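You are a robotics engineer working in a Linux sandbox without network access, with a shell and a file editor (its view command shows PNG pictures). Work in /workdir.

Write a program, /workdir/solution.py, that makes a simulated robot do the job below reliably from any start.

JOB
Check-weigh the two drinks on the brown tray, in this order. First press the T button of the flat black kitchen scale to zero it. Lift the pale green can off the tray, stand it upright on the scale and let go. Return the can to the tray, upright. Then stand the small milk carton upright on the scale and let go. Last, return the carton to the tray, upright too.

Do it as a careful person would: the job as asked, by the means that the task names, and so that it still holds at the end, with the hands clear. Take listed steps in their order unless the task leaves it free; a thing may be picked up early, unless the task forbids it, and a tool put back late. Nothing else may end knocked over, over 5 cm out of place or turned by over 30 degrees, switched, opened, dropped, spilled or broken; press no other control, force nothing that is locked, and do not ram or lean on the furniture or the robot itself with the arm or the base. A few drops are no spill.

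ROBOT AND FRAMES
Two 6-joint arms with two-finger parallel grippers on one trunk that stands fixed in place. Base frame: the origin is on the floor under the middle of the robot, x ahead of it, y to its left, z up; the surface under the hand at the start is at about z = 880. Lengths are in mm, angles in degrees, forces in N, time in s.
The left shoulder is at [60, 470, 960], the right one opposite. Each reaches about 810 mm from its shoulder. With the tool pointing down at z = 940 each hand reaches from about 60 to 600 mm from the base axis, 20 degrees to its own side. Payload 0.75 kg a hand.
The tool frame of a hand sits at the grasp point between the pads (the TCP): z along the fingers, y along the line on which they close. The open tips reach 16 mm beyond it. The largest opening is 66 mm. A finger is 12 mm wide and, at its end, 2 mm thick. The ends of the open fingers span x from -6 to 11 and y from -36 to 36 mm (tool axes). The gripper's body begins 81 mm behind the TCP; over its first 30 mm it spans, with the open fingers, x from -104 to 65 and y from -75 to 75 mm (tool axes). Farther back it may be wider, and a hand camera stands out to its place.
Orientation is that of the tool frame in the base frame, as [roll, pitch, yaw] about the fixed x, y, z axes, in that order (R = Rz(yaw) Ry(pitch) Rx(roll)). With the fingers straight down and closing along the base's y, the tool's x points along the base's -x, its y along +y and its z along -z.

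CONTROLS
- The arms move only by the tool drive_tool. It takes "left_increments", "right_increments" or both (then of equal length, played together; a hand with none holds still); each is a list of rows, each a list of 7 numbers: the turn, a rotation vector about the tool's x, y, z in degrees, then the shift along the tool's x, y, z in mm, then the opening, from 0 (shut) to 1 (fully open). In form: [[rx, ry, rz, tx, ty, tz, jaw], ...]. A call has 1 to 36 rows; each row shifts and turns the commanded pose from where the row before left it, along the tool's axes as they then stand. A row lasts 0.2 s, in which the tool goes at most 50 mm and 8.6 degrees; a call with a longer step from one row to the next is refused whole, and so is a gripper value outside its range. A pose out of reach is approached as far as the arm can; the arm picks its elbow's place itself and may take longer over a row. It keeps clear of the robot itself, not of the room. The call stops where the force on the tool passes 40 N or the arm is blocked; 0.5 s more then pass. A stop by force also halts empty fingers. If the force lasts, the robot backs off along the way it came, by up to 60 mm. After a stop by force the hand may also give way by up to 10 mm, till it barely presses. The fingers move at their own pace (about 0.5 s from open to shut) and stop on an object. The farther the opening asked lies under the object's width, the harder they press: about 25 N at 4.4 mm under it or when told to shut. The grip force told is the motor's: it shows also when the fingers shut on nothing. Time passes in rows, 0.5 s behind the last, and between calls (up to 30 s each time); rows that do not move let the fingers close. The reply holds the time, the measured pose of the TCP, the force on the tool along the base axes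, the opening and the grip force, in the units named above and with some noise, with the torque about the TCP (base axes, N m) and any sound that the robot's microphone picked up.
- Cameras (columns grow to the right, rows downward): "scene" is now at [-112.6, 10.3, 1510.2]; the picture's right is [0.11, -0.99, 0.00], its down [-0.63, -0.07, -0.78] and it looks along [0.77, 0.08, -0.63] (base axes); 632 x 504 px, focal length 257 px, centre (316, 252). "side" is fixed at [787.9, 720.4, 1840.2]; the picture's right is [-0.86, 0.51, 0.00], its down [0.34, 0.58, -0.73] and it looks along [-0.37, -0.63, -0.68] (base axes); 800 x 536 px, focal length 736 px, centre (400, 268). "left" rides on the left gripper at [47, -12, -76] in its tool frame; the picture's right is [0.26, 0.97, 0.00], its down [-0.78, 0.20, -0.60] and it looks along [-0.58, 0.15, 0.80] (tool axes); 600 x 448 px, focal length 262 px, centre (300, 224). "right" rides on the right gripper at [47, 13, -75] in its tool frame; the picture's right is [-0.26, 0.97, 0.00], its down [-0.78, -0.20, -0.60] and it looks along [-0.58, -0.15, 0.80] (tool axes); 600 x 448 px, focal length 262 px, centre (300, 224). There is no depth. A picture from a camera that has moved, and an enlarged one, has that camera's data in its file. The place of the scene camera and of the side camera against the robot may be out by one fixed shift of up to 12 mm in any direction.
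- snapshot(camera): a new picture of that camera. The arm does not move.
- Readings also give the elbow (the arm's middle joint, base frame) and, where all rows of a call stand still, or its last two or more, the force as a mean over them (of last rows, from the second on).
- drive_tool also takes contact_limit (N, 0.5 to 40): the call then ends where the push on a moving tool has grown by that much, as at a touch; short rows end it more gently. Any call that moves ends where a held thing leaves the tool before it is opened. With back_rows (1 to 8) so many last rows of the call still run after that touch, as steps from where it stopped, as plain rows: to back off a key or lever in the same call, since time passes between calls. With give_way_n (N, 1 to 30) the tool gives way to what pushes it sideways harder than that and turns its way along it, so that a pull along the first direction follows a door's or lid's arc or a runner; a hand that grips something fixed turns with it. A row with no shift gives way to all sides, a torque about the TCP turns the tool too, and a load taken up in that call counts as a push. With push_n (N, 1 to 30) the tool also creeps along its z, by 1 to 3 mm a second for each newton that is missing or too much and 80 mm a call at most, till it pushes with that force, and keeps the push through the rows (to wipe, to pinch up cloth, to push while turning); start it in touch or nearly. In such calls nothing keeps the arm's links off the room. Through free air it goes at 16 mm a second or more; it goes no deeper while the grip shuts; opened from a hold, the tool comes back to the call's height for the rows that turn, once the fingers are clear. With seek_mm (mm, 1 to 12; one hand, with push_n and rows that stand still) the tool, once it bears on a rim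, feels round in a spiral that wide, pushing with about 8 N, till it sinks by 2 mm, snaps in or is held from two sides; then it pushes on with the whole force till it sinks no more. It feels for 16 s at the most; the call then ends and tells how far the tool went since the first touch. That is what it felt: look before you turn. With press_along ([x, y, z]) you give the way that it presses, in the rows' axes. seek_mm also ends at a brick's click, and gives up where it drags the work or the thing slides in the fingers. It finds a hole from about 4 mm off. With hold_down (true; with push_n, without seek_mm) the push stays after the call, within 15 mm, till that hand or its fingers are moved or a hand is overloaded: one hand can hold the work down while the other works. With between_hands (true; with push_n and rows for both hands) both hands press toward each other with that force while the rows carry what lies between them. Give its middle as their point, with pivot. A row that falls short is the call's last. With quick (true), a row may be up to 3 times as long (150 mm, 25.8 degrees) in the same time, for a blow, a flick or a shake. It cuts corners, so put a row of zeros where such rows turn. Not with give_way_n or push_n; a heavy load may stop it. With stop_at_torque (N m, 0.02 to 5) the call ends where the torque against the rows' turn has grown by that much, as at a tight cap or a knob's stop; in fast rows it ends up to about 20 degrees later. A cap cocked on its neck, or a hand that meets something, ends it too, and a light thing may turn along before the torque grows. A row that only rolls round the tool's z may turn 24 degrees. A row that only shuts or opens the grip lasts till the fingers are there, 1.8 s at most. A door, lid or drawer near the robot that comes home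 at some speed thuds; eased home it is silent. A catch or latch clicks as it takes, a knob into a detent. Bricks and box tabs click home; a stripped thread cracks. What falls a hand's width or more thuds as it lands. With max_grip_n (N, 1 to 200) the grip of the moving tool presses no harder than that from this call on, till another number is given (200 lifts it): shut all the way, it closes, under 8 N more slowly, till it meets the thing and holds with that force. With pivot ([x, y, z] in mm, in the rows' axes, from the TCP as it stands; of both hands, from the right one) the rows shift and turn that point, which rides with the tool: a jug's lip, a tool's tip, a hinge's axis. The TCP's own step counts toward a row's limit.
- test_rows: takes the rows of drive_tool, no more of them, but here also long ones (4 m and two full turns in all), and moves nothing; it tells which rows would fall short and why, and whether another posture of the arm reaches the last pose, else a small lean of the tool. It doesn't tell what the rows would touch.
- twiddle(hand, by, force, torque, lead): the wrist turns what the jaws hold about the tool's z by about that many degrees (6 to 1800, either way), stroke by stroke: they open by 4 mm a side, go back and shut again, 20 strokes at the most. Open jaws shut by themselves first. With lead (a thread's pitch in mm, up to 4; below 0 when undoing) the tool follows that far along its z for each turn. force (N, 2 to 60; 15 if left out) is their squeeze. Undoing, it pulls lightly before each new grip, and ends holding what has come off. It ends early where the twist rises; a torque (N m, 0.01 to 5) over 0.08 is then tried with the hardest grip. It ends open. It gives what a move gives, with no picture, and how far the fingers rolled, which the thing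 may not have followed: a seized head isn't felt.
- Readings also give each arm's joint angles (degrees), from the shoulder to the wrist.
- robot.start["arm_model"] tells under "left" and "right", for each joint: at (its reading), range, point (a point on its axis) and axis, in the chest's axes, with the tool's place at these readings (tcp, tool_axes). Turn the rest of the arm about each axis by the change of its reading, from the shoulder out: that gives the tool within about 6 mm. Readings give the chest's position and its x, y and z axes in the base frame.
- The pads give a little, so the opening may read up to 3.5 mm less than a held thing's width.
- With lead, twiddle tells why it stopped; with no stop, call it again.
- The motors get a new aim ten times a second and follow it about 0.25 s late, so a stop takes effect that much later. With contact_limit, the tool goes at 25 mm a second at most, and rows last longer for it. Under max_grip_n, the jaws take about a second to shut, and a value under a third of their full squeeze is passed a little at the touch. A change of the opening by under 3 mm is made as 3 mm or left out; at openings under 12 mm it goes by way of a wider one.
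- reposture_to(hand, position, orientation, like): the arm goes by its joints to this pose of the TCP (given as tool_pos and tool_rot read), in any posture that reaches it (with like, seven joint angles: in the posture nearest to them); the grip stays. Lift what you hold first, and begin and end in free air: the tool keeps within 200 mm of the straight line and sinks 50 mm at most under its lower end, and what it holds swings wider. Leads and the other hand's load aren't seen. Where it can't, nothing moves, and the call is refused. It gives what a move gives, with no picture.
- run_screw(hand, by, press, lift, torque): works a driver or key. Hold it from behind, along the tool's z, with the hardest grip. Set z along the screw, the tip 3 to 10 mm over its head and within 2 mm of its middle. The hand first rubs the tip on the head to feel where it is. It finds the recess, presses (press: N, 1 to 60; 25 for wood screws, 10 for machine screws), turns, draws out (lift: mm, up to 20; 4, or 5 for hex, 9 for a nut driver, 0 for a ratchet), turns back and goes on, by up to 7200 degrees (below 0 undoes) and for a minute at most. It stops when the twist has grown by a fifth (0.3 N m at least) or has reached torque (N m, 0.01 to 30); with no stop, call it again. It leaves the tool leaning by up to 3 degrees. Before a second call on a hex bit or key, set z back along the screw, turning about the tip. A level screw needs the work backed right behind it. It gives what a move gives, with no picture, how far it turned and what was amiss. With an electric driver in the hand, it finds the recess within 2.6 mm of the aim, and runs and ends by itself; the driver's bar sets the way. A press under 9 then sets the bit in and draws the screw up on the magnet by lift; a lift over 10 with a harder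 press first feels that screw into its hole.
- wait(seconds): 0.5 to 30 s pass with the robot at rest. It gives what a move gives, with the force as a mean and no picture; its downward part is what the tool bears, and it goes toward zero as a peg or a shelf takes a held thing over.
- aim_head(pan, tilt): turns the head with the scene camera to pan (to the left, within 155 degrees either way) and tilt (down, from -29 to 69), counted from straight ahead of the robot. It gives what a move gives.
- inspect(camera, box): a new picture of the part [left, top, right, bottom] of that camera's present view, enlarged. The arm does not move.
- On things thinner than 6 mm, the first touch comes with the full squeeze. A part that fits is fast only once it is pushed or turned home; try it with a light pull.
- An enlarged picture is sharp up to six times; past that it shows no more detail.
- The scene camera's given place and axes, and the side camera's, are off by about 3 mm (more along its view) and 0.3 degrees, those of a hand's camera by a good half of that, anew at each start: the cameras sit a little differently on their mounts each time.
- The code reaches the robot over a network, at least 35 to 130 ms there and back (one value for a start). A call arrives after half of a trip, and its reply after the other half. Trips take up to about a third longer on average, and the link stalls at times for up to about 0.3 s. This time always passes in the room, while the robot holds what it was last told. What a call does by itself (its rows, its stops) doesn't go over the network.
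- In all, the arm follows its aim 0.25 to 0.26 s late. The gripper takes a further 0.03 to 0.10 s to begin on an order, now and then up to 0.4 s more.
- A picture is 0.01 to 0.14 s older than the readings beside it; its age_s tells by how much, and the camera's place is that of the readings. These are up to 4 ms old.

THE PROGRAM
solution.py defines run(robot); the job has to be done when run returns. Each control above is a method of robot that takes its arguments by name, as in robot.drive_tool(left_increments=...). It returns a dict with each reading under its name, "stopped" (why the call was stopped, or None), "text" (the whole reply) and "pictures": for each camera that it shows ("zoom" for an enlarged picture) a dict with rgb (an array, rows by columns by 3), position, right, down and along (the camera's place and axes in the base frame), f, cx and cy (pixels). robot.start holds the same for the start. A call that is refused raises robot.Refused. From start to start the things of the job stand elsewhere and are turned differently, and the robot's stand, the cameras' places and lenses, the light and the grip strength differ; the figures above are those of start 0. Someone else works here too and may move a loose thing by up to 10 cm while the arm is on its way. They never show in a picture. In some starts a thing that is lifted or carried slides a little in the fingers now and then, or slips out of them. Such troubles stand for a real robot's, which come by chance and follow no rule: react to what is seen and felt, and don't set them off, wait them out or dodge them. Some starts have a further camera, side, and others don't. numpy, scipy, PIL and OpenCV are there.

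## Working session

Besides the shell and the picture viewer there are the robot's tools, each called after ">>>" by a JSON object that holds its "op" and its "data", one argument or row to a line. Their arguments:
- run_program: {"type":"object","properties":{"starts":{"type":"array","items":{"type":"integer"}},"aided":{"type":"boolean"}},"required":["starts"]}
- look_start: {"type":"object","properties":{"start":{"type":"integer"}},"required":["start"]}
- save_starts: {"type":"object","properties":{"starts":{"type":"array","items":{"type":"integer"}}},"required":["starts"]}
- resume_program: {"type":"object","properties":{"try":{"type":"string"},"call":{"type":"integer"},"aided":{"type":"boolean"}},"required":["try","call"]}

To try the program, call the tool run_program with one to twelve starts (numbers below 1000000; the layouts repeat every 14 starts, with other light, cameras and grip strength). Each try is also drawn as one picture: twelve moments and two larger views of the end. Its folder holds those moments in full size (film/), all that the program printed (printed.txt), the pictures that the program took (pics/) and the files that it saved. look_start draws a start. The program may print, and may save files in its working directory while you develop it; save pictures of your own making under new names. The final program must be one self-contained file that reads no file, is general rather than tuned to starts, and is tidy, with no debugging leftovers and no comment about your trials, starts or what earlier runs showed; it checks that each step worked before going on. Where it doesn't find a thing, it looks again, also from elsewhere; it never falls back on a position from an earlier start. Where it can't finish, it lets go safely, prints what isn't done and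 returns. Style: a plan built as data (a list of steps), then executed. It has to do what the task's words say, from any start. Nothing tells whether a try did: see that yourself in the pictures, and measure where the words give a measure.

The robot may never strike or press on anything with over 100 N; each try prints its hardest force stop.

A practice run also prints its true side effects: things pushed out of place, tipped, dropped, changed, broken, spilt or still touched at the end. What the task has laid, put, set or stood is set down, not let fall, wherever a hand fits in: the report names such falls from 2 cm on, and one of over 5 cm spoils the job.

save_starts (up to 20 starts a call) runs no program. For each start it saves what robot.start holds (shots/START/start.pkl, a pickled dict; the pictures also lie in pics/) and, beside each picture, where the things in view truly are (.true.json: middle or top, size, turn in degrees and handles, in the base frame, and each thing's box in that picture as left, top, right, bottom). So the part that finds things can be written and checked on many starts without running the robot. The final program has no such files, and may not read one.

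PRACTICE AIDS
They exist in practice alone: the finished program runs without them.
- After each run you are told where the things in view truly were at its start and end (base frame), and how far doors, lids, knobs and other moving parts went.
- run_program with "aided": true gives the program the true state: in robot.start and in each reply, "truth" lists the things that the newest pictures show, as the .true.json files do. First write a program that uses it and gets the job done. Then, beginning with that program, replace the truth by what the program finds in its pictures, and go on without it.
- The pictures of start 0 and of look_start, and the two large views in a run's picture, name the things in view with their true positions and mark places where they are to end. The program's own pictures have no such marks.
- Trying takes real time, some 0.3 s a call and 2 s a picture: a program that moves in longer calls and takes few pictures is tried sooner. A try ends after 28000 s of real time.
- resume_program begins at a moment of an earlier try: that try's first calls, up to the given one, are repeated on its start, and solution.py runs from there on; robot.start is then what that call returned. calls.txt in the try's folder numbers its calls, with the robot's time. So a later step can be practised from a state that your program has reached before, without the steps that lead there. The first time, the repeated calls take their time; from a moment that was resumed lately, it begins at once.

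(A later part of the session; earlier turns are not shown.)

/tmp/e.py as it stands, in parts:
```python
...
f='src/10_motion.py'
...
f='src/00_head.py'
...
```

```bash
cd /workdir && sed -n 1280,1640p solution.py
```

```text
        The joints' friction can feel like a light touch, so an early one has to be firm or to hold the hand up.
        """
        free, overs = self.bearing_force(), [math.inf] * 4
        for _ in range(20):
            self.sink(3)
            free = min(free, self.bearing_force())
            overs.append(self.pose.p[2] - height)
            likely = overs[-1] < 3 or overs[-5] - overs[-1] < 1.5
            felt = self.bearing_force() - free > (LIGHT_TOUCH if likely else FIRM_TOUCH)
            if felt or overs[-1] < -15 or self.lowest < WORKTOP + Tray.height + 2:
                break

    def clear_off(self):
        """Put down whatever is held, rise straight out from among the things, and park."""
        if self.load and self.pinches:
            self.feel_down(self.pose.p[2] - 30)
        self.let_go()
        pose = self.pose
        rise = WORKTOP + Scale.height + Can.height + 12 - self.lowest
        if rise > 0:
            first = min(rise, 60.0)
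            back = -level(heading(pose.p - self.chain.shoulder)) * 0.4 * (rise - first)
            self.follow([shifted(pose, first * UP), shifted(pose, rise * UP + back)], step=10)
        self.park()


class Load:
    """A drink in a hand. Its hold is its pose in the tool frame, which the hand's camera keeps track of."""

    def __init__(self, hand, drink, seen, floor):
        self.hand, self.drink = hand, drink
        self.hold = relative(hand.pose, Pose(np.array([*seen.p[:2], floor]), seen.R))
        self.tilt = self.first_tilt = self.upright_tilt
        self.pinch_height = np.interp(self.tilt, *drink.pinch_heights)
        self.fit = in_fingers(hand.inner_view(), drink, expected_fit(relative(hand.pose, seen)))
        self.bias = relative(self.fit.pose, self.hold)

    @property
    def upright_tilt(self):
        """The hand's tilt at which the drink is upright."""
        return heading(-self.hold.R[[2, 0], 2])

    @property
    def firm(self):
        """Whether the fingers still pinch it about where they should."""
        return ([0, 0, self.drink.pinch_depth] - self.hold.p) @ self.hold.R[:, 2] < self.pinch_height + 12

    @property
    def pose(self):
        return compose(self.hand.pose, self.hold)

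    @property
    def lowest(self):
        return min(hull_of(self.drink, self.pose), key=lambda point: point[2])

    @property
    def spot(self):
        return Spot(self.pose.p, heading(self.hand.pose.R[:, 1]) - 90)

    def tool_pose(self, spot):
        R = pointing(spot.azimuth, self.tilt)
        return Pose(spot.p - [*R[:2] @ self.hold.p, (hull_of(self.drink, self.hold) @ R[2]).min()], R)

    def bring_to(self, spot):
        """First up to the spot's height, then across."""
        for _ in range(3):
            short = spot.p[2] - self.lowest[2]
            if short > 3.5:
                self.hand.follow([shifted(self.hand.pose, short * UP)], step=7, settle=False)
        target = self.tool_pose(spot)
        if apart(target.p, self.hand.pose.p) > 5 or np.linalg.norm(turn_of(target.R @ self.hand.pose.R.T)) > 2:
            self.hand.follow([target], step=7, degrees=3, settle=False)

    def seen_hold(self, pinched):
        """The hold as a new picture shows it. An unclear picture changes nothing, if the drink has stayed pinched."""
        fit = in_fingers(self.hand.inner_view(), self.drink, self.fit)
        if fit.score < (DIM_SCORE if pinched else CLEAR_SCORE):
            raise Setback(f"the {self.drink.name} has slipped out")
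        if fit.score < CLEAR_SCORE:
            return self.hold
        self.fit = fit
        return compose(fit.pose, self.bias)

    def has_shifted(self):
        """Look at the drink; if it has moved in the fingers, correct the hold."""
        pinched = self.hand.pinches
        if not pinched:
            self.hand.set_jaws(0.5, GRIP_FORCE[self.drink])
        hold = self.seen_hold(pinched)
        moves = (hull_of(self.drink, hold) - hull_of(self.drink, self.hold)) @ self.hand.pose.R[2]
        if self.hand.pinches and moves.min() > -4 and hold.R[:, 2] @ self.hold.R[:, 2] > math.cos(math.radians(5)):
            return False
        self.hold = hold
        return True

    def regrip(self):
        """Take it afresh where it has come to rest, upright or leaning on an edge."""
        hand = self.hand
        hand.let_go()
        self.hold = self.seen_hold(pinched=False)
        pinch = self.hold.p + self.pinch_height * self.hold.R[:, 2]
        way = hand.pose.R @ (pinch - [1, 0, self.drink.pinch_depth])
        way[2] = max(way[2], WORKTOP + Tray.height + 4 - hand.lowest)
        before = self.pose
        hand.follow([shifted(hand.pose, way * [1, 1, 0]), shifted(hand.pose, way)], step=4)
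        hand.grip(self.drink)
        self.hold = relative(hand.pose, before)
        self.fit = expected_fit(compose(self.hold, relative(self.bias, ORIGIN)))
        self.hold = self.seen_hold(pinched=True)


# ---------------------------------------------------------------- the job

class Job:
    """The steps. Each begins and ends with the hands parked and the room freshly surveyed."""

    def __init__(self, robot):
        self.link = Link(robot)
        self.hands = {hand: Hand(self.link, hand) for hand in ("left", "right")}
        self.room = Room(self.link, self.hands)
        self.homes = {}             # where each drink stood, in the tray's frame
        self.failed = []            # the grips that have not worked

    def look_round(self):
        for tries_left in (2, 1, 0):
            try:
                for hand in self.hands.values():
                    hand.clear_off()
                return self.room.survey()
            except Setback:
                if not tries_left:
                    raise

    def persist(self, attempt, worked):
        """Make attempts, and look round after each, till one has worked."""
        last = "it did not hold"
        for _ in range(ATTEMPTS):
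            try:
                attempt()
            except Setback as setback:
                last = setback
                print(f"Trying again: {setback}.")
            self.look_round()
            if worked():
                return
        raise Trouble(last)

    # ---- getting ready

    def find_things(self):
        self.look_round()
        places = self.room.places
        self.homes = {drink: relative(places[Tray], places[drink]) for drink in DRINKS}

    def take_bearings(self, name):
        """Let a hand's camera see the nearest thing from three sides, while that thing stays put."""
        hand, looks = self.hands[name], {}

        def attempt():
            hand.bearings = Bearings(hand.chain)
            places = self.room.places
            shape = min((Scale, *DRINKS), key=lambda shape: apart(places[shape].p, hand.chain.shoulder))
            place = looks["place"] = places[shape]
            looks["shape"] = shape
            radial = heading(place.p - hand.chain.shoulder)
            for side in (0, 1, -1):
                views = [Pose(place.p + (shape.height + 8) * UP - (200 if shape is Scale else 130) * R[:, 2], R)
                         for R in (pointing(radial + side * off, 42) for off in (38, 28, 18))]
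                for pose in [pose for pose in views if posture_cost(hand, pose) < 10][:1]:
                    hand.travel(pose)
                    hand.sight(shape, place, 45, known=place)

        self.persist(attempt, lambda: len(hand.bearings.sightings) >= 2
                     and apart(self.room.places[looks["shape"]].p, looks["place"].p) < 6)

    # ---- the button

    def press_tare(self):
        clicks = []
        self.persist(lambda: clicks.append(self.press_once()), lambda: any(clicks))

    def press_once(self):
        scale = self.room.places[Scale]

        def over_button(scale, R, back):
            return Pose(scale.p + scale.R @ Scale.button + 12 * UP - R @ FINGERTIP - back * R[:, 2], R)

        def cost(grip):
            hand, R = self.hands[grip.hand], pointing(grip.azimuth, grip.tilt)
            poses = [over_button(scale, R, back) for back in (0, 140)]
            room = min(gap(HAND @ R.T + pose.p, drink, self.room.places[drink]) for pose in poses for drink in DRINKS)
            if room < TIGHTEST.gap:
                return math.inf
            overhang = max(0.0, -inside(Scale, scale, poses[0].p + R @ HAND_BACK))      # anything may stand there
            return (max(posture_cost(hand, pose) for pose in poses) + crowding(room) + shunning(grip, self.failed)
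                    + grip.tilt + overhang + 0.05 * apart(button, hand.chain.shoulder)
                    + 0.3 * abs(grip.azimuth - heading(button - hand.chain.shoulder)))

        button = scale.p + scale.R @ Scale.button
        grip = min((Grip(name, heading(button - hand.chain.shoulder) + off, tilt) for name, hand in self.hands.items()
                    for tilt in (18, 26, 34, 44) for off in (0, -20, 20, -40, 40)), key=cost)
        if cost(grip) == math.inf:
            raise Trouble("no hand reaches the T button")
        hand, R = self.hands[grip.hand], pointing(grip.azimuth, grip.tilt)
        self.failed.append(grip)
        hand.jaw, clicks = 0.0, self.link.clicks
        hand.travel(over_button(scale, R, 140))
        seen = hand.sight(Scale, scale, 30)
        for back in (50, 8):
            hand.follow([over_button(seen, R, back)], step=15)
            seen = hand.sight(Scale, seen, 12)
        hand.follow([shifted(over_button(seen, R, 0), -5 * UP)], step=3, settle=False)
        free = hand.bearing_force()
        way = pointing(grip.azimuth, -20)[:, 2]         # a little inward, since the wrist gives outward
        for _ in range(10):
            hand.sink(3, way)
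            if self.link.clicks > clicks:
                hand.sink(5, way)
                break
            if hand.bearing_force() - free > FIRM_TOUCH:
                break
        hand.follow([shifted(hand.pose, 25 * UP), over_button(seen, R, 140)], step=15)
        if self.link.clicks == clicks:
            raise Setback("the T button did not click")
        self.failed.clear()
        return True

    # ---- the drinks

    def stand(self, drink, base):
        self.persist(lambda: self.move_once(drink, base), lambda: self.room.stands_on(drink, base))

    def move_once(self, wanted, base):
        """Make the next carry that brings a drink toward its base."""
        home = compose(self.room.places[Tray], self.homes[wanted]).p
        drink, leg = next_carry(self.hands, self.room.places, wanted, base, home, self.failed)
        hand = self.hands[leg.grip.hand]
        self.failed.append(leg.grip)
        load = self.take(hand, drink, leg.grip)
        self.failed.clear()
        self.set_down(load, self.carry(load, leg.route))

    def take(self, hand, drink, grip):
        place = self.room.places[drink]

        def at(pose_for, seen):
            off = wrap(heading(seen.R[:, 0]) - heading(place.R[:, 0]), 90) if drink is Carton else 0.0
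            return pose_for(drink, seen.p, grip.azimuth + off, grip.tilt)

        hand.travel(at(look_pose, place))
        seen = hand.sight(drink, place, 24)
        if apart(seen.p, place.p) > 20:
            raise Setback(f"the {drink.name} has been moved")
        hover = at(hover_pose, seen)
        hand.follow([shifted(hover, np.interp(grip.tilt, [50, 74], [30, 8]) * UP - 30 * level(grip.azimuth))], step=15)
        seen = hand.sight(drink, seen, 12, known=place)
        hand.follow([at(hover_pose, seen)], step=8)
        seen = hand.sight(drink, seen, 8)
        grasp = at(grasp_pose, seen)
        hand.trim(grasp)
        hand.follow([grasp], step=6)
        if hand.pose.p[2] - grasp.p[2] > 9:
            raise Setback(f"a finger has landed on the {drink.name}")
        hand.grip(drink)
        return Load(hand, drink, seen, place.p[2])

    def carry(self, load, route):
        """Follow a route, and take a new one when something is amiss. Returns the spot to set the drink down on."""
        base = self.room.support(route[-1].p)
        goal = relative(self.room.places[base], Pose(route[-1].p, np.eye(3)))
        for _ in range(2 * ATTEMPTS):
            if self.goes_well(load, route[:-1]):
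                return route[-1]
            # A can that leans on an edge topples once it is let go; a carton stays, and may slide off a high grip.
            rests = load.lowest[2] < self.room.level(load.lowest) + 5
            if not load.hand.pinches or rests and load.drink is Carton:
                load.regrip()
            route = self.new_route(load, base, compose(self.room.places[base], goal).p)
            if not route:
                break
        here = load.spot
        return Spot(np.array([*here.p[:2], self.room.level(here.p)]), here.azimuth)

    def goes_well(self, load, spots):
        """Carry from spot to spot till the drink shifts, the arm is stopped or something else has been moved."""
        for number, spot in enumerate(spots):
            try:
                load.bring_to(spot)
            except Setback:
                load.has_shifted()
                return False
            if load.has_shifted() or number in (0, len(spots) - 1) and self.room.glance(load.drink, load.pose):
                return False
        return True

    def new_route(self, load, base, goal):
        """On to the goal, or, with a poor hold, to the nearest good spot; with the drink as upright as can be."""
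        planner, here = Planner(self.hands, self.room.places, load.drink, TIGHTEST), load.spot
        near, upright = planner.points_near(here.p), load.upright_tilt
        choices = [(planner.points_on(base, goal), upright + lean) for lean in (0, -4, 4) if load.firm]
        choices += [(near, upright + side * lean) for lean in range(0, 25, 4) for side in (1, -1)]
        for points, tilt in choices + [(near, load.first_tilt)]:
            route = planner.onward(Grip(load.hand.hand, here.azimuth, tilt), here, points)
            if route:
                load.tilt = tilt
                return route
        return None

    def set_down(self, load, spot):
        hand, drink = load.hand, load.drink
        hand.follow([shifted(load.tool_pose(spot), 9 * UP)], step=3, settle=False)
        hand.feel_down(load.tool_pose(spot).p[2])
        hand.follow([hand.pose])
        hand.let_go()
        rise = hover_pose(drink, *spot, load.tilt).p - grasp_pose(drink, *spot, load.tilt).p
        hand.follow([shifted(hand.pose, rise + 6 * UP)], step=6)
        hand.follow([look_pose(drink, *spot, load.tilt)], step=20)

    def check_tray(self):
        for drink in (Can, Carton):
            if not self.room.stands_on(drink, Tray):
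                self.stand(drink, Tray)

    def give_up(self):
        """Put down whatever is held, and get the hands clear."""
        for hand in self.hands.values():
            try:
                hand.clear_off()
            except (Trouble, self.link.robot.Refused) as trouble:
                print(f"The {hand.hand} hand could not be cleared: {trouble}.")


Step = namedtuple("Step", "words action arguments")

PLAN = [
    Step("find the tray, the scale and the drinks", Job.find_things, ()),
    Step("take bearings with the left hand", Job.take_bearings, ("left",)),
    Step("take bearings with the right hand", Job.take_bearings, ("right",)),
    Step("press the T button", Job.press_tare, ()),
    Step("stand the can on the scale and let go", Job.stand, (Can, Scale)),
    Step("return the can to the tray", Job.stand, (Can, Tray)),
    Step("stand the carton on the scale and let go", Job.stand, (Carton, Scale)),
    Step("return the carton to the tray", Job.stand, (Carton, Tray)),
    Step("check that both drinks stand on the tray", Job.check_tray, ()),
]


def run(robot):
    job = Job(robot)
    for number, step in enumerate(PLAN):
        try:
            step.action(job, *step.arguments)
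        except (Trouble, robot.Refused) as trouble:
            job.give_up()
            print(f"Stopped: {trouble}. Not done: " + "; ".join(left.words for left in PLAN[number:]) + ".")
            return
        print(f"Done: {step.words}.")
```

```bash
cd /workdir && head -30 runs/042_start300/calls.txt && cat runs/042_start300/pics/011_zoom.json && ls runs/042_start300/pics/*zoom.png | wc -l && cat dev/t36.py
```

```text
1 1.5 s drive_tool
2 4.3 s drive_tool
3 5.0 s reposture_to
4 6.4 s drive_tool
5 9.6 s drive_tool
6 10.3 s reposture_to
7 11.5 s aim_head
8 11.6 s snapshot
9 11.6 s inspect
10 12.9 s inspect
11 13.0 s inspect
12 16.1 s inspect
13 19.9 s drive_tool
14 20.0 s snapshot
15 22.8 s drive_tool
16 22.9 s snapshot
17 26.9 s drive_tool
18 27.2 s snapshot
19 28.8 s drive_tool
20 31.9 s drive_tool
21 33.3 s drive_tool
22 33.4 s inspect
23 33.5 s inspect
24 37.5 s drive_tool
25 37.5 s snapshot
26 40.4 s drive_tool
27 40.4 s snapshot
28 44.4 s drive_tool
29 44.4 s snapshot
30 46.1 s drive_tool
{"position": [-120.3, 0.2, 1495.9], "right": [0.0017, -1.0, 0.0], "down": [-0.7439, -0.0012, -0.6683], "along": [0.6683, 0.0011, -0.7439], "f": 434.1, "cx": 315.3, "cy": 270.9, "age_s": 0.107}46
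import sys,glob,cv2,numpy as np,re,os
rows=[]
for d in sorted(sum((glob.glob(a) for a in sys.argv[1:]),[])):
    calls=[l.split() for l in open(d+'/calls.txt')]; calls=[(int(c[0]),c[3]) for c in calls if c and c[0].isdigit()]
    tiles=[]
    for i,(n,k) in enumerate(calls):
        if k=='inspect' and calls[i-1][1] in('drive_tool','reposture_to'):
            g=[m for m,kk in calls[i:i+6]]; j=i
            while j<len(calls) and calls[j][1]=='inspect': j+=1
            f=glob.glob(f'{d}/pics/{calls[j-1][0]:03d}_zoom.png') or glob.glob(f'{d}/pics/{calls[j-1][0]:03d}_*.png')
            if f: tiles.append(cv2.resize(cv2.imread(f[0]),(130,100),interpolation=cv2.INTER_AREA))
    tiles=tiles[2:][-9:]; tiles+=[np.zeros((100,130,3),np.uint8)]*(9-len(tiles))
    r=np.hstack(tiles); cv2.putText(r,d[-3:],(2,14),0,0.5,(255,255,255),2); rows.append(r)
cv2.imwrite('v/a.png',np.vstack(rows))
```

```bash
cd /workdir && cat > dev/t37.py <<'EOF'
import sys,glob,cv2,numpy as np
rows=[]
for d in sorted(sum((glob.glob(a) for a in sys.argv[2:]),[])):
    calls=[l.split() for l in open(d+'/calls.txt')]; calls=[c[3] for c in calls if c and c[0].isdigit()]
    zooms=sorted(glob.glob(d+'/pics/*_zoom.png'),key=lambda f:int(f.split('/')[-1].split('_')[0]))
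    idx=[i for i,k in enumerate(calls) if k=='inspect']
    assert len(idx)==len(zooms),(d,len(idx),len(zooms))
    z=dict(zip(idx,zooms)); tiles=[]
    for i,k in enumerate(calls):
        if k=='inspect' and calls[i-1] in('drive_tool','reposture_to'):
            j=i
            while j<len(calls) and calls[j]=='inspect': j+=1
            tiles.append(cv2.resize(cv2.imread(z[j-1]),(150,118),interpolation=cv2.INTER_AREA))
    tiles=tiles[2:][-10:]; tiles+=[np.zeros((118,150,3),np.uint8)]*(10-len(tiles))
    r=np.hstack(tiles); cv2.putText(r,d[-3:],(2,14),0,0.5,(255,255,255),2); rows.append(r)
cv2.imwrite(sys.argv[1],np.vstack(rows))
EOF
python3 dev/t37.py v/a.png 'runs/042_start3*'
```

```text
(no output)
```

View /workdir/v/a.png

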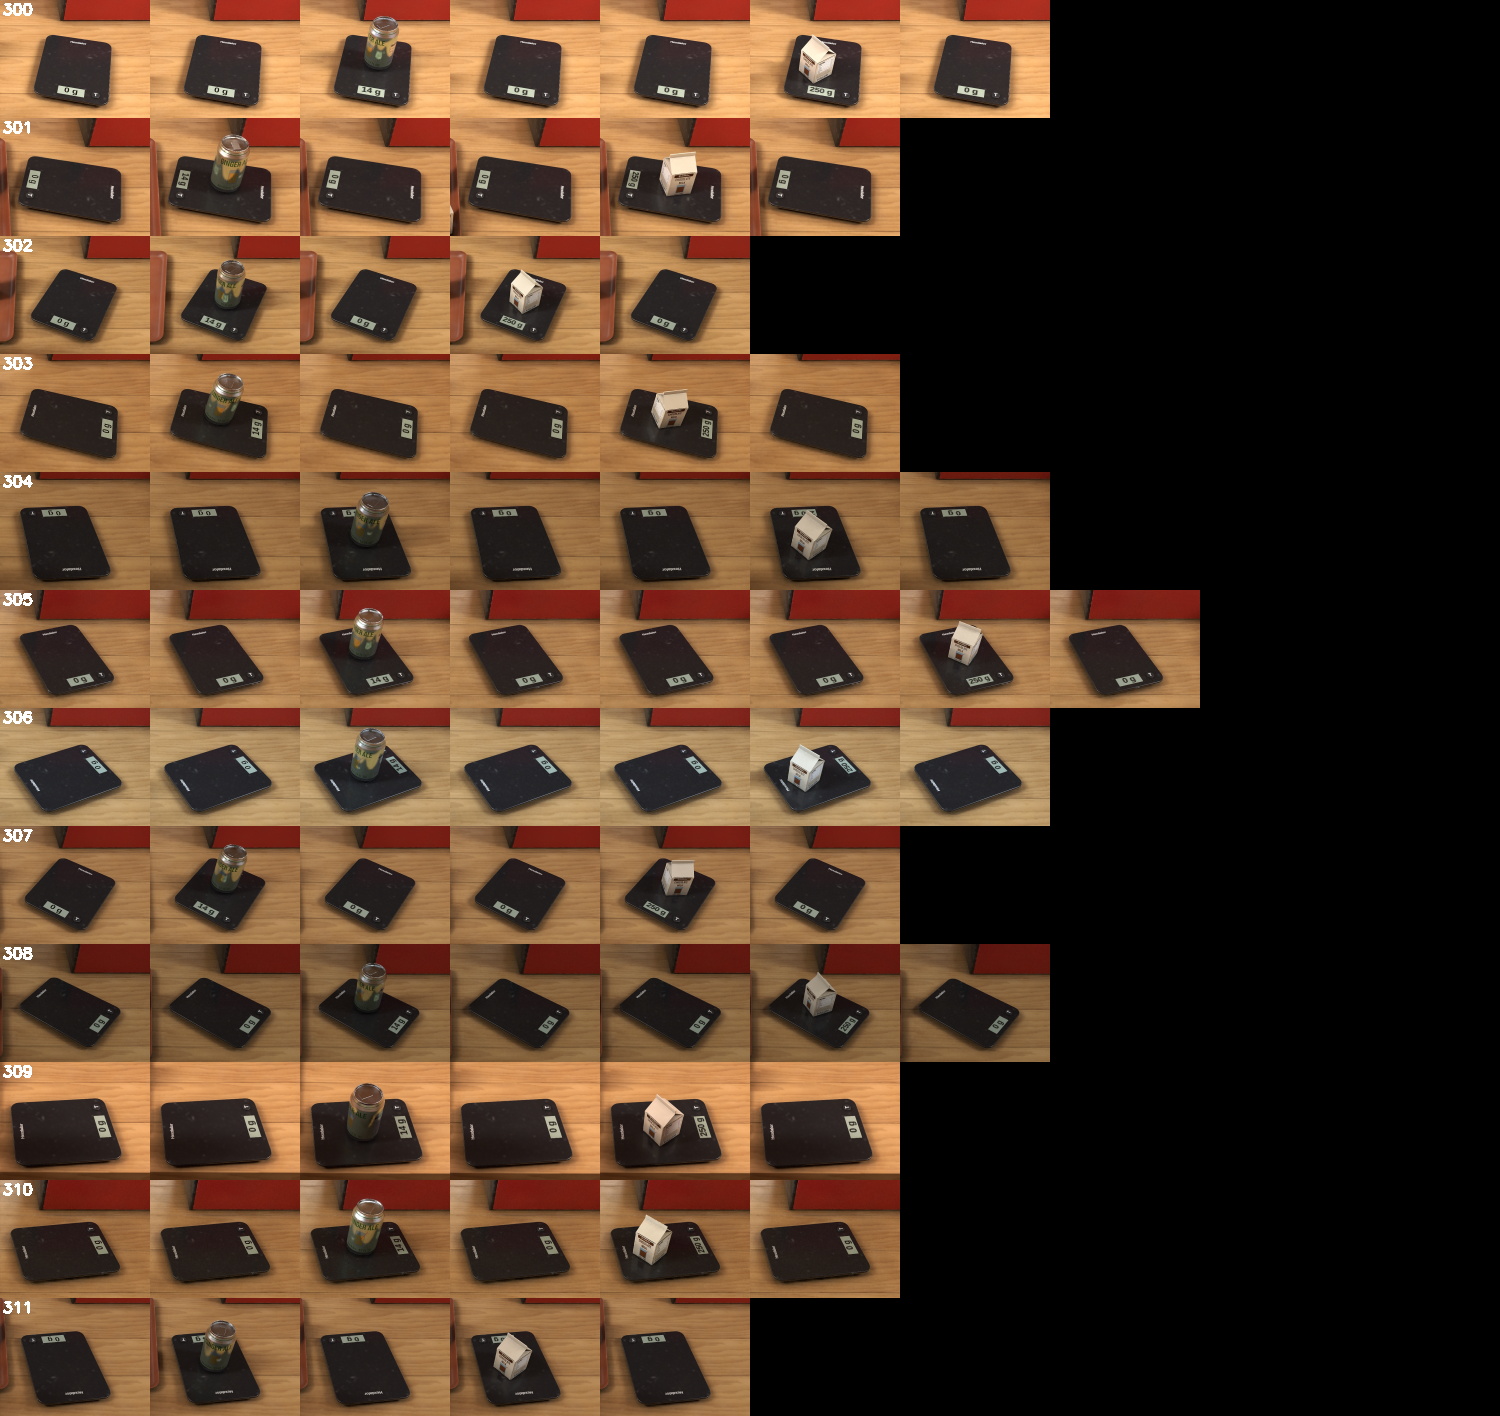

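>>> {"op": "run_program", "data": {
  "starts": [312,313,314,315,316,317,318,319,320,321,322,323]
}}

```text
start 312: the program ran to its end; ended at 530 s after 399 calls; force stops 0; side effects: none; picture: runs/043_start312/film.png
truly, at the start (base frame, mm): kitchen scale tare button middle [345.0, -69.0, 899.0], slid to -0.0 (shut 0.0, open 2.0); empty soda can middle [480.0, 120.0, 945.0], turned -90.0 degrees; kitchen scale middle [392.0, -160.0, 889.0], turned 175.0 degrees; mess tray middle [480.0, 170.0, 890.0], turned 0.0 degrees; chocolate milk carton middle [480.0, 250.0, 933.0], turned -90.0 degrees
truly, at the end (base frame, mm): kitchen scale tare button middle [345.0, -69.0, 899.0], slid to -0.0 (shut 0.0, open 2.0); empty soda can middle [357.0, 83.0, 945.0], turned -157.0 degrees; kitchen scale middle [392.0, -160.0, 889.0], turned 175.0 degrees; mess tray middle [480.0, 170.0, 890.0], turned 0.0 degrees; chocolate milk carton middle [482.0, 231.0, 933.0], turned -96.0 degrees; orange middle [366.0, -609.0, 921.0], turned -101.0 degrees; orange middle [440.0, -628.0, 919.0], turned -52.0 degrees; orange middle [354.0, -685.0, 918.0], turned -39.0 degrees
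truly, parts that move: kitchen scale tare button slides from 0 (shut) to 2 (open) mm: -0 at the start, -0 to 2 on the way, -0 at the end; third island back left drawer slides from 0 (shut) to 260 (open) mm: 0 at the start, 0 to 0 on the way, 0 at the end
Done: find the tray, the scale and the drinks.
Done: take bearings with the left hand.
Done: take bearings with the right hand.
Done: press the T button.
Done: stand the can on the scale and let go.
Done: return the can to the tray.
Done: stand the carton on the scale and let go.
Done: return the carton to the tray.
Done: check that both drinks stand on the tray.

start 313: the program ran to its end; ended at 424 s after 312 calls; force stops 0; side effects: none; picture: runs/043_start313/film.png
truly, at the start (base frame, mm): kitchen scale tare button middle [357.0, -57.0, 899.0], slid to -0.0 (shut 0.0, open 2.0); empty soda can middle [480.0, 70.0, 945.0], turned -90.0 degrees; kitchen scale middle [413.0, -142.0, 889.0], turned -179.0 degrees; mess tray middle [480.0, 120.0, 890.0], turned 0.0 degrees; chocolate milk carton middle [480.0, 200.0, 933.0], turned -90.0 degrees
truly, at the end (base frame, mm): kitchen scale tare button middle [357.0, -57.0, 899.0], slid to -0.0 (shut 0.0, open 2.0); empty soda can middle [466.0, 59.0, 945.0], turned -104.0 degrees; kitchen scale middle [413.0, -142.0, 889.0], turned -179.0 degrees; mess tray middle [480.0, 120.0, 890.0], turned 0.0 degrees; chocolate milk carton middle [450.0, 189.0, 933.0], turned -86.0 degrees; orange middle [366.0, -660.0, 921.0], turned -101.0 degrees; salad spinner crank middle [284.0, 750.0, 947.0], turned to 0.0 degrees (shut 0.0, open 360.0); orange middle [440.0, -678.0, 919.0], turned -52.0 degrees; orange middle [354.0, -735.0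, 918.0], turned -39.0 degrees
truly, parts that move: kitchen scale tare button slides from 0 (shut) to 2 (open) mm: -0 at the start, -0 to 2 on the way, -0 at the end; salad spinner crank turns from 0 (shut) to 360 (open) degrees: 0 at the start, 0 to 0 on the way, 0 at the end
Done: find the tray, the scale and the drinks.
Done: take bearings with the left hand.
Done: take bearings with the right hand.
Done: press the T button.
Done: stand the can on the scale and let go.
Done: return the can to the tray.
Done: stand the carton on the scale and let go.
Done: return the carton to the tray.
Done: check that both drinks stand on the tray.

start 314: the program ran to its end; ended at 740 s after 513 calls; force stops 0; side effects: none; picture: runs/043_start314/film.png
truly, at the start (base frame, mm): kitchen scale tare button middle [386.0, -205.0, 899.0], slid to -0.0 (shut 0.0, open 2.0); empty soda can middle [530.0, 120.0, 945.0], turned -90.0 degrees; kitchen scale middle [483.0, -172.0, 889.0], turned -104.0 degrees; mess tray middle [530.0, 170.0, 890.0], turned 0.0 degrees; chocolate milk carton middle [530.0, 250.0, 933.0], turned -90.0 degrees
truly, at the end (base frame, mm): kitchen scale tare button middle [433.0, -285.0, 899.0], slid to -0.0 (shut 0.0, open 2.0); empty soda can middle [644.0, 103.0, 945.0], turned -151.0 degrees; kitchen scale middle [531.0, -257.0, 889.0], turned -106.0 degrees; mess tray middle [530.0, 170.0, 890.0], turned 0.0 degrees; chocolate milk carton middle [446.0, 111.0, 933.0], turned -124.0 degrees; orange middle [416.0, -610.0, 921.0], turned -101.0 degrees; orange middle [404.0, -685.0, 918.0], turned -39.0 degrees
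truly, parts that move: kitchen scale tare button slides from 0 (shut) to 2 (open) mm: -0 at the start, -0 to 2 on the way, -0 at the end; third island back left drawer slides from 0 (shut) to 260 (open) mm: 0 at the start, 0 to 0 on the way, 0 at the end; bread bin lid turns from 0 (shut) to 78 (open) degrees: -0 at the start, -0 to -0 on the way, -0 at the end; scale platter slides from -1 (shut) to 16 (open) mm: -0 at the start, -0 to -0 on the way, -0 at the end
Done: find the tray, the scale and the drinks.
Done: take bearings with the left hand.
Done: take bearings with the right hand.
Trying again: the right hand does not see the scale where it was.
Done: press the T button.
Done: stand the can on the scale and let go.
Done: return the can to the tray.
Done: stand the carton on the scale and let go.
Done: return the carton to the tray.
Done: check that both drinks stand on the tray.

start 315: the program ran to its end; ended at 505 s after 353 calls; force stops 0; side effects: none; picture: runs/043_start315/film.png
truly, at the start (base frame, mm): kitchen scale tare button middle [445.0, -101.0, 899.0], slid to -0.0 (shut 0.0, open 2.0); empty soda can middle [480.0, 20.0, 945.0], turned -90.0 degrees; kitchen scale middle [478.0, -197.0, 889.0], turned 166.0 degrees; mess tray middle [480.0, 70.0, 890.0], turned 0.0 degrees; chocolate milk carton middle [480.0, 150.0, 933.0], turned -90.0 degrees
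truly, at the end (base frame, mm): kitchen scale tare button middle [445.0, -101.0, 899.0], slid to -0.0 (shut 0.0, open 2.0); empty soda can middle [482.0, 22.0, 945.0], turned -94.0 degrees; kitchen scale middle [478.0, -197.0, 889.0], turned 166.0 degrees; mess tray middle [480.0, 70.0, 890.0], turned 0.0 degrees; chocolate milk carton middle [363.0, 113.0, 933.0], turned -118.0 degrees; salad spinner crank middle [284.0, 700.0, 947.0], turned to 0.0 degrees (shut 0.0, open 360.0); orange middle [366.0, -710.0, 921.0], turned -101.0 degrees
truly, parts that move: kitchen scale tare button slides from 0 (shut) to 2 (open) mm: -0 at the start, -0 to 2 on the way, -0 at the end; salad spinner crank turns from 0 (shut) to 360 (open) degrees: 0 at the start, 0 to 0 on the way, 0 at the end; bread bin lid turns from 0 (shut) to 78 (open) degrees: -0 at the start, -0 to -0 on the way, -0 at the end
Done: find the tray, the scale and the drinks.
Done: take bearings with the left hand.
Done: take bearings with the right hand.
Done: press the T button.
Done: stand the can on the scale and let go.
Done: return the can to the tray.
Done: stand the carton on the scale and let go.
Done: return the carton to the tray.
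Done: check that both drinks stand on the tray.

start 316: the program ran to its end; ended at 454 s after 318 calls; force stops 0; side effects: none; picture: runs/043_start316/film.png
truly, at the start (base frame, mm): kitchen scale tare button middle [338.0, -125.0, 899.0], slid to -0.0 (shut 0.0, open 2.0); empty soda can middle [480.0, 120.0, 945.0], turned -90.0 degrees; kitchen scale middle [440.0, -114.0, 889.0], turned -117.0 degrees; mess tray middle [480.0, 170.0, 890.0], turned 0.0 degrees; chocolate milk carton middle [480.0, 250.0, 933.0], turned -90.0 degrees
truly, at the end (base frame, mm): kitchen scale tare button middle [338.0, -125.0, 899.0], slid to -0.0 (shut 0.0, open 2.0); empty soda can middle [482.0, 107.0, 945.0], turned -90.0 degrees; kitchen scale middle [440.0, -114.0, 889.0], turned -117.0 degrees; mess tray middle [480.0, 170.0, 890.0], turned 0.0 degrees; chocolate milk carton middle [445.0, 235.0, 933.0], turned -81.0 degrees; orange middle [366.0, -610.0, 921.0], turned -101.0 degrees; orange middle [440.0, -628.0, 919.0], turned -52.0 degrees; orange middle [354.0, -685.0, 918.0], turned -39.0 degrees
truly, parts that move: kitchen scale tare button slides from 0 (shut) to 2 (open) mm: -0 at the start, -0 to 2 on the way, -0 at the end; bread bin lid turns from 0 (shut) to 78 (open) degrees: -0 at the start, -0 to -0 on the way, -0 at the end
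Done: find the tray, the scale and the drinks.
Done: take bearings with the left hand.
Done: take bearings with the right hand.
Done: press the T button.
Done: stand the can on the scale and let go.
Done: return the can to the tray.
Done: stand the carton on the scale and let go.
Done: return the carton to the tray.
Done: check that both drinks stand on the tray.

start 317: the program ran to its end; ended at 550 s after 415 calls; force stops 0; side effects: none; picture: runs/043_start317/film.png
truly, at the start (base frame, mm): kitchen scale tare button middle [410.0, -364.0, 899.0], slid to -0.0 (shut 0.0, open 2.0); empty soda can middle [480.0, 20.0, 945.0], turned -90.0 degrees; kitchen scale middle [387.0, -265.0, 889.0], turned -20.0 degrees; mess tray middle [480.0, 70.0, 890.0], turned 0.0 degrees; chocolate milk carton middle [480.0, 150.0, 933.0], turned -90.0 degrees
truly, at the end (base frame, mm): kitchen scale tare button middle [390.0, -439.0, 899.0], slid to -0.0 (shut 0.0, open 2.0); empty soda can middle [482.0, 20.0, 945.0], turned -89.0 degrees; kitchen scale middle [367.0, -339.0, 889.0], turned -20.0 degrees; mess tray middle [480.0, 70.0, 890.0], turned 0.0 degrees; chocolate milk carton middle [381.0, 116.0, 933.0], turned -42.0 degrees; salad spinner crank middle [284.0, 700.0, 947.0], turned to 0.0 degrees (shut 0.0, open 360.0); orange middle [366.0, -709.0, 921.0], turned -101.0 degrees
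truly, parts that move: kitchen scale tare button slides from 0 (shut) to 2 (open) mm: -0 at the start, -0 to 2 on the way, -0 at the end; salad spinner crank turns from 0 (shut) to 360 (open) degrees: 0 at the start, 0 to 0 on the way, 0 at the end; salad spinner lid turns from 0 (shut) to 105 (open) degrees: -0 at the start, -0 to -0 on the way, -0 at the end; third island back left drawer slides from 0 (shut) to 260 (open) mm: 0 at the start, 0 to 0 on the way, 0 at the end; bread bin lid turns from 0 (shut) to 78 (open) degrees: -0 at the start, -0 to -0 on the way, -0 at the end
Done: find the tray, the scale and the drinks.
Done: take bearings with the left hand.
Done: take bearings with the right hand.
Trying again: the right hand does not see the scale where it was.
Done: press the T button.
Done: stand the can on the scale and let go.
Done: return the can to the tray.
Done: stand the carton on the scale and let go.
Done: return the carton to the tray.
Done: check that both drinks stand on the tray.

start 318: the program ran to its end; ended at 477 s after 341 calls; force stops 0; side effects: none; picture: runs/043_start318/film.png
truly, at the start (base frame, mm): kitchen scale tare button middle [429.0, -57.0, 899.0], slid to -0.0 (shut 0.0, open 2.0); empty soda can middle [480.0, 120.0, 945.0], turned -90.0 degrees; kitchen scale middle [352.0, -124.0, 889.0], turned 98.0 degrees; mess tray middle [480.0, 170.0, 890.0], turned 0.0 degrees; chocolate milk carton middle [480.0, 250.0, 933.0], turned -90.0 degrees
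truly, at the end (base frame, mm): kitchen scale tare button middle [429.0, -57.0, 899.0], slid to -0.0 (shut 0.0, open 2.0); empty soda can middle [484.0, 101.0, 945.0], turned -91.0 degrees; kitchen scale middle [352.0, -124.0, 889.0], turned 98.0 degrees; mess tray middle [480.0, 170.0, 890.0], turned 0.0 degrees; chocolate milk carton middle [484.0, 236.0, 933.0], turned -157.0 degrees; orange middle [366.0, -609.0, 921.0], turned -101.0 degrees; orange middle [440.0, -628.0, 919.0], turned -52.0 degrees; orange middle [354.0, -685.0, 918.0], turned -39.0 degrees
truly, parts that move: kitchen scale tare button slides from 0 (shut) to 2 (open) mm: -0 at the start, -0 to 2 on the way, -0 at the end
Done: find the tray, the scale and the drinks.
Done: take bearings with the left hand.
Done: take bearings with the right hand.
Done: press the T button.
Done: stand the can on the scale and let go.
Done: return the can to the tray.
Done: stand the carton on the scale and let go.
Trying again: the left hand does not see the carton where it was.
Done: return the carton to the tray.
Done: check that both drinks stand on the tray.

start 319: the program ran to its end; ended at 498 s after 366 calls; force stops 0; side effects: none; picture: runs/043_start319/film.png
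truly, at the start (base frame, mm): kitchen scale tare button middle [393.0, -222.0, 899.0], slid to -0.0 (shut 0.0, open 2.0); empty soda can middle [480.0, 120.0, 945.0], turned -90.0 degrees; kitchen scale middle [459.0, -144.0, 889.0], turned -73.0 degrees; mess tray middle [480.0, 170.0, 890.0], turned 0.0 degrees; chocolate milk carton middle [480.0, 250.0, 933.0], turned -90.0 degrees
truly, at the end (base frame, mm): kitchen scale tare button middle [393.0, -222.0, 899.0], slid to -0.0 (shut 0.0, open 2.0); empty soda can middle [486.0, 115.0, 945.0], turned -102.0 degrees; kitchen scale middle [459.0, -144.0, 889.0], turned -73.0 degrees; mess tray middle [480.0, 170.0, 890.0], turned 0.0 degrees; chocolate milk carton middle [455.0, 240.0, 933.0], turned -81.0 degrees; orange middle [366.0, -609.0, 921.0], turned -101.0 degrees; orange middle [440.0, -628.0, 919.0], turned -52.0 degrees; orange middle [354.0, -685.0, 918.0], turned -39.0 degrees
truly, parts that move: kitchen scale tare button slides from 0 (shut) to 2 (open) mm: -0 at the start, -0 to 2 on the way, -0 at the end; bread bin lid turns from 0 (shut) to 78 (open) degrees: -0 at the start, -0 to -0 on the way, -0 at the end; third island back left drawer slides from 0 (shut) to 260 (open) mm: 0 at the start, 0 to 0 on the way, 0 at the end
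Done: find the tray, the scale and the drinks.
Done: take bearings with the left hand.
Done: take bearings with the right hand.
Done: press the T button.
Done: stand the can on the scale and let go.
Done: return the can to the tray.
Done: stand the carton on the scale and let go.
Done: return the carton to the tray.
Done: check that both drinks stand on the tray.

start 320: the program ran to its end; ended at 559 s after 417 calls; force stops 0; side effects: none; picture: runs/043_start320/film.png
truly, at the start (base frame, mm): kitchen scale tare button middle [557.0, -240.0, 899.0], slid to -0.0 (shut 0.0, open 2.0); empty soda can middle [530.0, 120.0, 945.0], turned -90.0 degrees; kitchen scale middle [472.0, -184.0, 889.0], turned 24.0 degrees; mess tray middle [530.0, 170.0, 890.0], turned 0.0 degrees; chocolate milk carton middle [530.0, 250.0, 933.0], turned -90.0 degrees; orange middle [404.0, -685.0, 918.0], turned -39.0 degrees; orange middle [416.0, -609.0, 921.0], turned -101.0 degrees; orange middle [406.0, -782.0, 920.0], turned -171.0 degrees; orange middle [490.0, -628.0, 919.0], turned -52.0 degrees; orange middle [386.0, -854.0, 919.0], turned 124.0 degrees; orange middle [501.0, -708.0, 919.0], turned 135.0 degrees; orange crate middle [490.0, -770.0, 935.0], turned -94.0 degrees; orange middle [503.0, -780.0, 920.0], turned 53.0 degrees; orange middle [490.0, -865.0, 920.0], turned -141.0 degrees; orange middle [390.0, -940.0, 921.0], turned -107.0 degrees; orange middle [593.0, -617.0, 921.0], turned 125.0 degrees
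truly, at the end (base frame, mm): kitchen scale tare button middle [557.0, -240.0, 899.0], slid to -0.0 (shut 0.0, open 2.0); empty soda can middle [415.0, 111.0, 945.0], turned -113.0 degrees; kitchen scale middle [472.0, -184.0, 889.0], turned 24.0 degrees; mess tray middle [530.0, 170.0, 890.0], turned 0.0 degrees; chocolate milk carton middle [411.0, 233.0, 933.0], turned -85.0 degrees; orange middle [416.0, -609.0, 921.0], turned -101.0 degrees; orange middle [404.0, -685.0, 918.0], turned -39.0 degrees; orange middle [490.0, -628.0, 919.0], turned -52.0 degrees
truly, parts that move: kitchen scale tare button slides from 0 (shut) to 2 (open) mm: -0 at the start, -0 to 2 on the way, -0 at the end; third island back left drawer slides from 0 (shut) to 260 (open) mm: 0 at the start, 0 to 0 on the way, 0 at the end; bread bin lid turns from 0 (shut) to 78 (open) degrees: -0 at the start, -0 to -0 on the way, -0 at the end
Done: find the tray, the scale and the drinks.
Done: take bearings with the left hand.
Done: take bearings with the right hand.
Done: press the T button.
Done: stand the can on the scale and let go.
Done: return the can to the tray.
Done: stand the carton on the scale and let go.
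Done: return the carton to the tray.
Done: check that both drinks stand on the tray.

start 321: the program ran to its end; ended at 505 s after 371 calls; force stops 0; side effects: none; picture: runs/043_start321/film.png
truly, at the start (base frame, mm): kitchen scale tare button middle [340.0, -243.0, 899.0], slid to -0.0 (shut 0.0, open 2.0); empty soda can middle [480.0, 20.0, 945.0], turned -90.0 degrees; kitchen scale middle [442.0, -252.0, 889.0], turned -128.0 degrees; mess tray middle [480.0, 70.0, 890.0], turned 0.0 degrees; chocolate milk carton middle [480.0, 150.0, 933.0], turned -90.0 degrees
truly, at the end (base frame, mm): kitchen scale tare button middle [340.0, -243.0, 899.0], slid to -0.0 (shut 0.0, open 2.0); empty soda can middle [479.0, 26.0, 945.0], turned -89.0 degrees; kitchen scale middle [442.0, -252.0, 889.0], turned -128.0 degrees; mess tray middle [480.0, 70.0, 890.0], turned 0.0 degrees; chocolate milk carton middle [376.0, 116.0, 933.0], turned -41.0 degrees; salad spinner crank middle [284.0, 700.0, 947.0], turned to 0.0 degrees (shut 0.0, open 360.0); orange middle [366.0, -709.0, 921.0], turned -101.0 degrees
truly, parts that move: kitchen scale tare button slides from 0 (shut) to 2 (open) mm: -0 at the start, -0 to 2 on the way, -0 at the end; salad spinner crank turns from 0 (shut) to 360 (open) degrees: 0 at the start, 0 to 0 on the way, 0 at the end; third island back left drawer slides from 0 (shut) to 260 (open) mm: 0 at the start, 0 to 0 on the way, 0 at the end; bread bin lid turns from 0 (shut) to 78 (open) degrees: -0 at the start, -0 to -0 on the way, -0 at the end
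Done: find the tray, the scale and the drinks.
Done: take bearings with the left hand.
Done: take bearings with the right hand.
Done: press the T button.
Done: stand the can on the scale and let go.
Done: return the can to the tray.
Done: stand the carton on the scale and let go.
Done: return the carton to the tray.
Done: check that both drinks stand on the tray.

start 322: the program ran to its end; ended at 460 s after 350 calls; force stops 0; side effects: none; picture: runs/043_start322/film.png
truly, at the start (base frame, mm): kitchen scale tare button middle [359.0, -286.0, 899.0], slid to -0.0 (shut 0.0, open 2.0); empty soda can middle [480.0, 70.0, 945.0], turned -90.0 degrees; kitchen scale middle [375.0, -185.0, 889.0], turned -42.0 degrees; mess tray middle [480.0, 120.0, 890.0], turned 0.0 degrees; chocolate milk carton middle [480.0, 200.0, 933.0], turned -90.0 degrees
truly, at the end (base frame, mm): kitchen scale tare button middle [359.0, -286.0, 899.0], slid to -0.0 (shut 0.0, open 2.0); empty soda can middle [466.0, 57.0, 945.0], turned -53.0 degrees; kitchen scale middle [375.0, -185.0, 889.0], turned -42.0 degrees; mess tray middle [480.0, 120.0, 890.0], turned 0.0 degrees; chocolate milk carton middle [451.0, 186.0, 933.0], turned -87.0 degrees; orange middle [366.0, -659.0, 921.0], turned -101.0 degrees; salad spinner crank middle [284.0, 750.0, 947.0], turned to 0.0 degrees (shut 0.0, open 360.0); orange middle [440.0, -678.0, 919.0], turned -52.0 degrees; orange middle [354.0, -735.0, 918.0], turned -39.0 degrees
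truly, parts that move: kitchen scale tare button slides from 0 (shut) to 2 (open) mm: -0 at the start, -0 to 2 on the way, -0 at the end; salad spinner crank turns from 0 (shut) to 360 (open) degrees: 0 at the start, 0 to 0 on the way, 0 at the end; third island back left drawer slides from 0 (shut) to 260 (open) mm: 0 at the start, 0 to 0 on the way, 0 at the end
Done: find the tray, the scale and the drinks.
Done: take bearings with the left hand.
Done: take bearings with the right hand.
Done: press the T button.
Done: stand the can on the scale and let go.
Done: return the can to the tray.
Done: stand the carton on the scale and let go.
Done: return the carton to the tray.
Done: check that both drinks stand on the tray.

start 323: the program ran to its end; ended at 507 s after 370 calls; force stops 0; side effects: none; picture: runs/043_start323/film.png
truly, at the start (base frame, mm): kitchen scale tare button middle [436.0, -251.0, 899.0], slid to -0.0 (shut 0.0, open 2.0); empty soda can middle [480.0, 120.0, 945.0], turned -90.0 degrees; kitchen scale middle [374.0, -170.0, 889.0], turned 5.0 degrees; mess tray middle [480.0, 170.0, 890.0], turned 0.0 degrees; chocolate milk carton middle [480.0, 250.0, 933.0], turned -90.0 degrees
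truly, at the end (base frame, mm): kitchen scale tare button middle [436.0, -251.0, 899.0], slid to -0.0 (shut 0.0, open 2.0); empty soda can middle [484.0, 100.0, 945.0], turned -92.0 degrees; kitchen scale middle [374.0, -170.0, 889.0], turned 5.0 degrees; mess tray middle [480.0, 170.0, 890.0], turned 0.0 degrees; chocolate milk carton middle [480.0, 235.0, 933.0], turned -160.0 degrees; orange middle [366.0, -610.0, 921.0], turned -101.0 degrees; orange middle [440.0, -628.0, 919.0], turned -52.0 degrees; orange middle [354.0, -685.0, 918.0], turned -39.0 degrees
truly, parts that move: kitchen scale tare button slides from 0 (shut) to 2 (open) mm: -0 at the start, -0 to 2 on the way, -0 at the end; third island back left drawer slides from 0 (shut) to 260 (open) mm: 0 at the start, 0 to 0 on the way, 0 at the end; bread bin lid turns from 0 (shut) to 78 (open) degrees: -0 at the start, -0 to -0 on the way, -0 at the end
Done: find the tray, the scale and the drinks.
Done: take bearings with the left hand.
Done: take bearings with the right hand.
Done: press the T button.
Done: stand the can on the scale and let go.
Done: return the can to the tray.
Done: stand the carton on the scale and let go.
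Done: return the carton to the tray.
Done: check that both drinks stand on the tray.
```

```bash
cd /workdir && python3 dev/t37.py v/b.png 'runs/043_start3*' && cmp solution.py runs/043_start312/solution.py && echo same
```

```text
same
```

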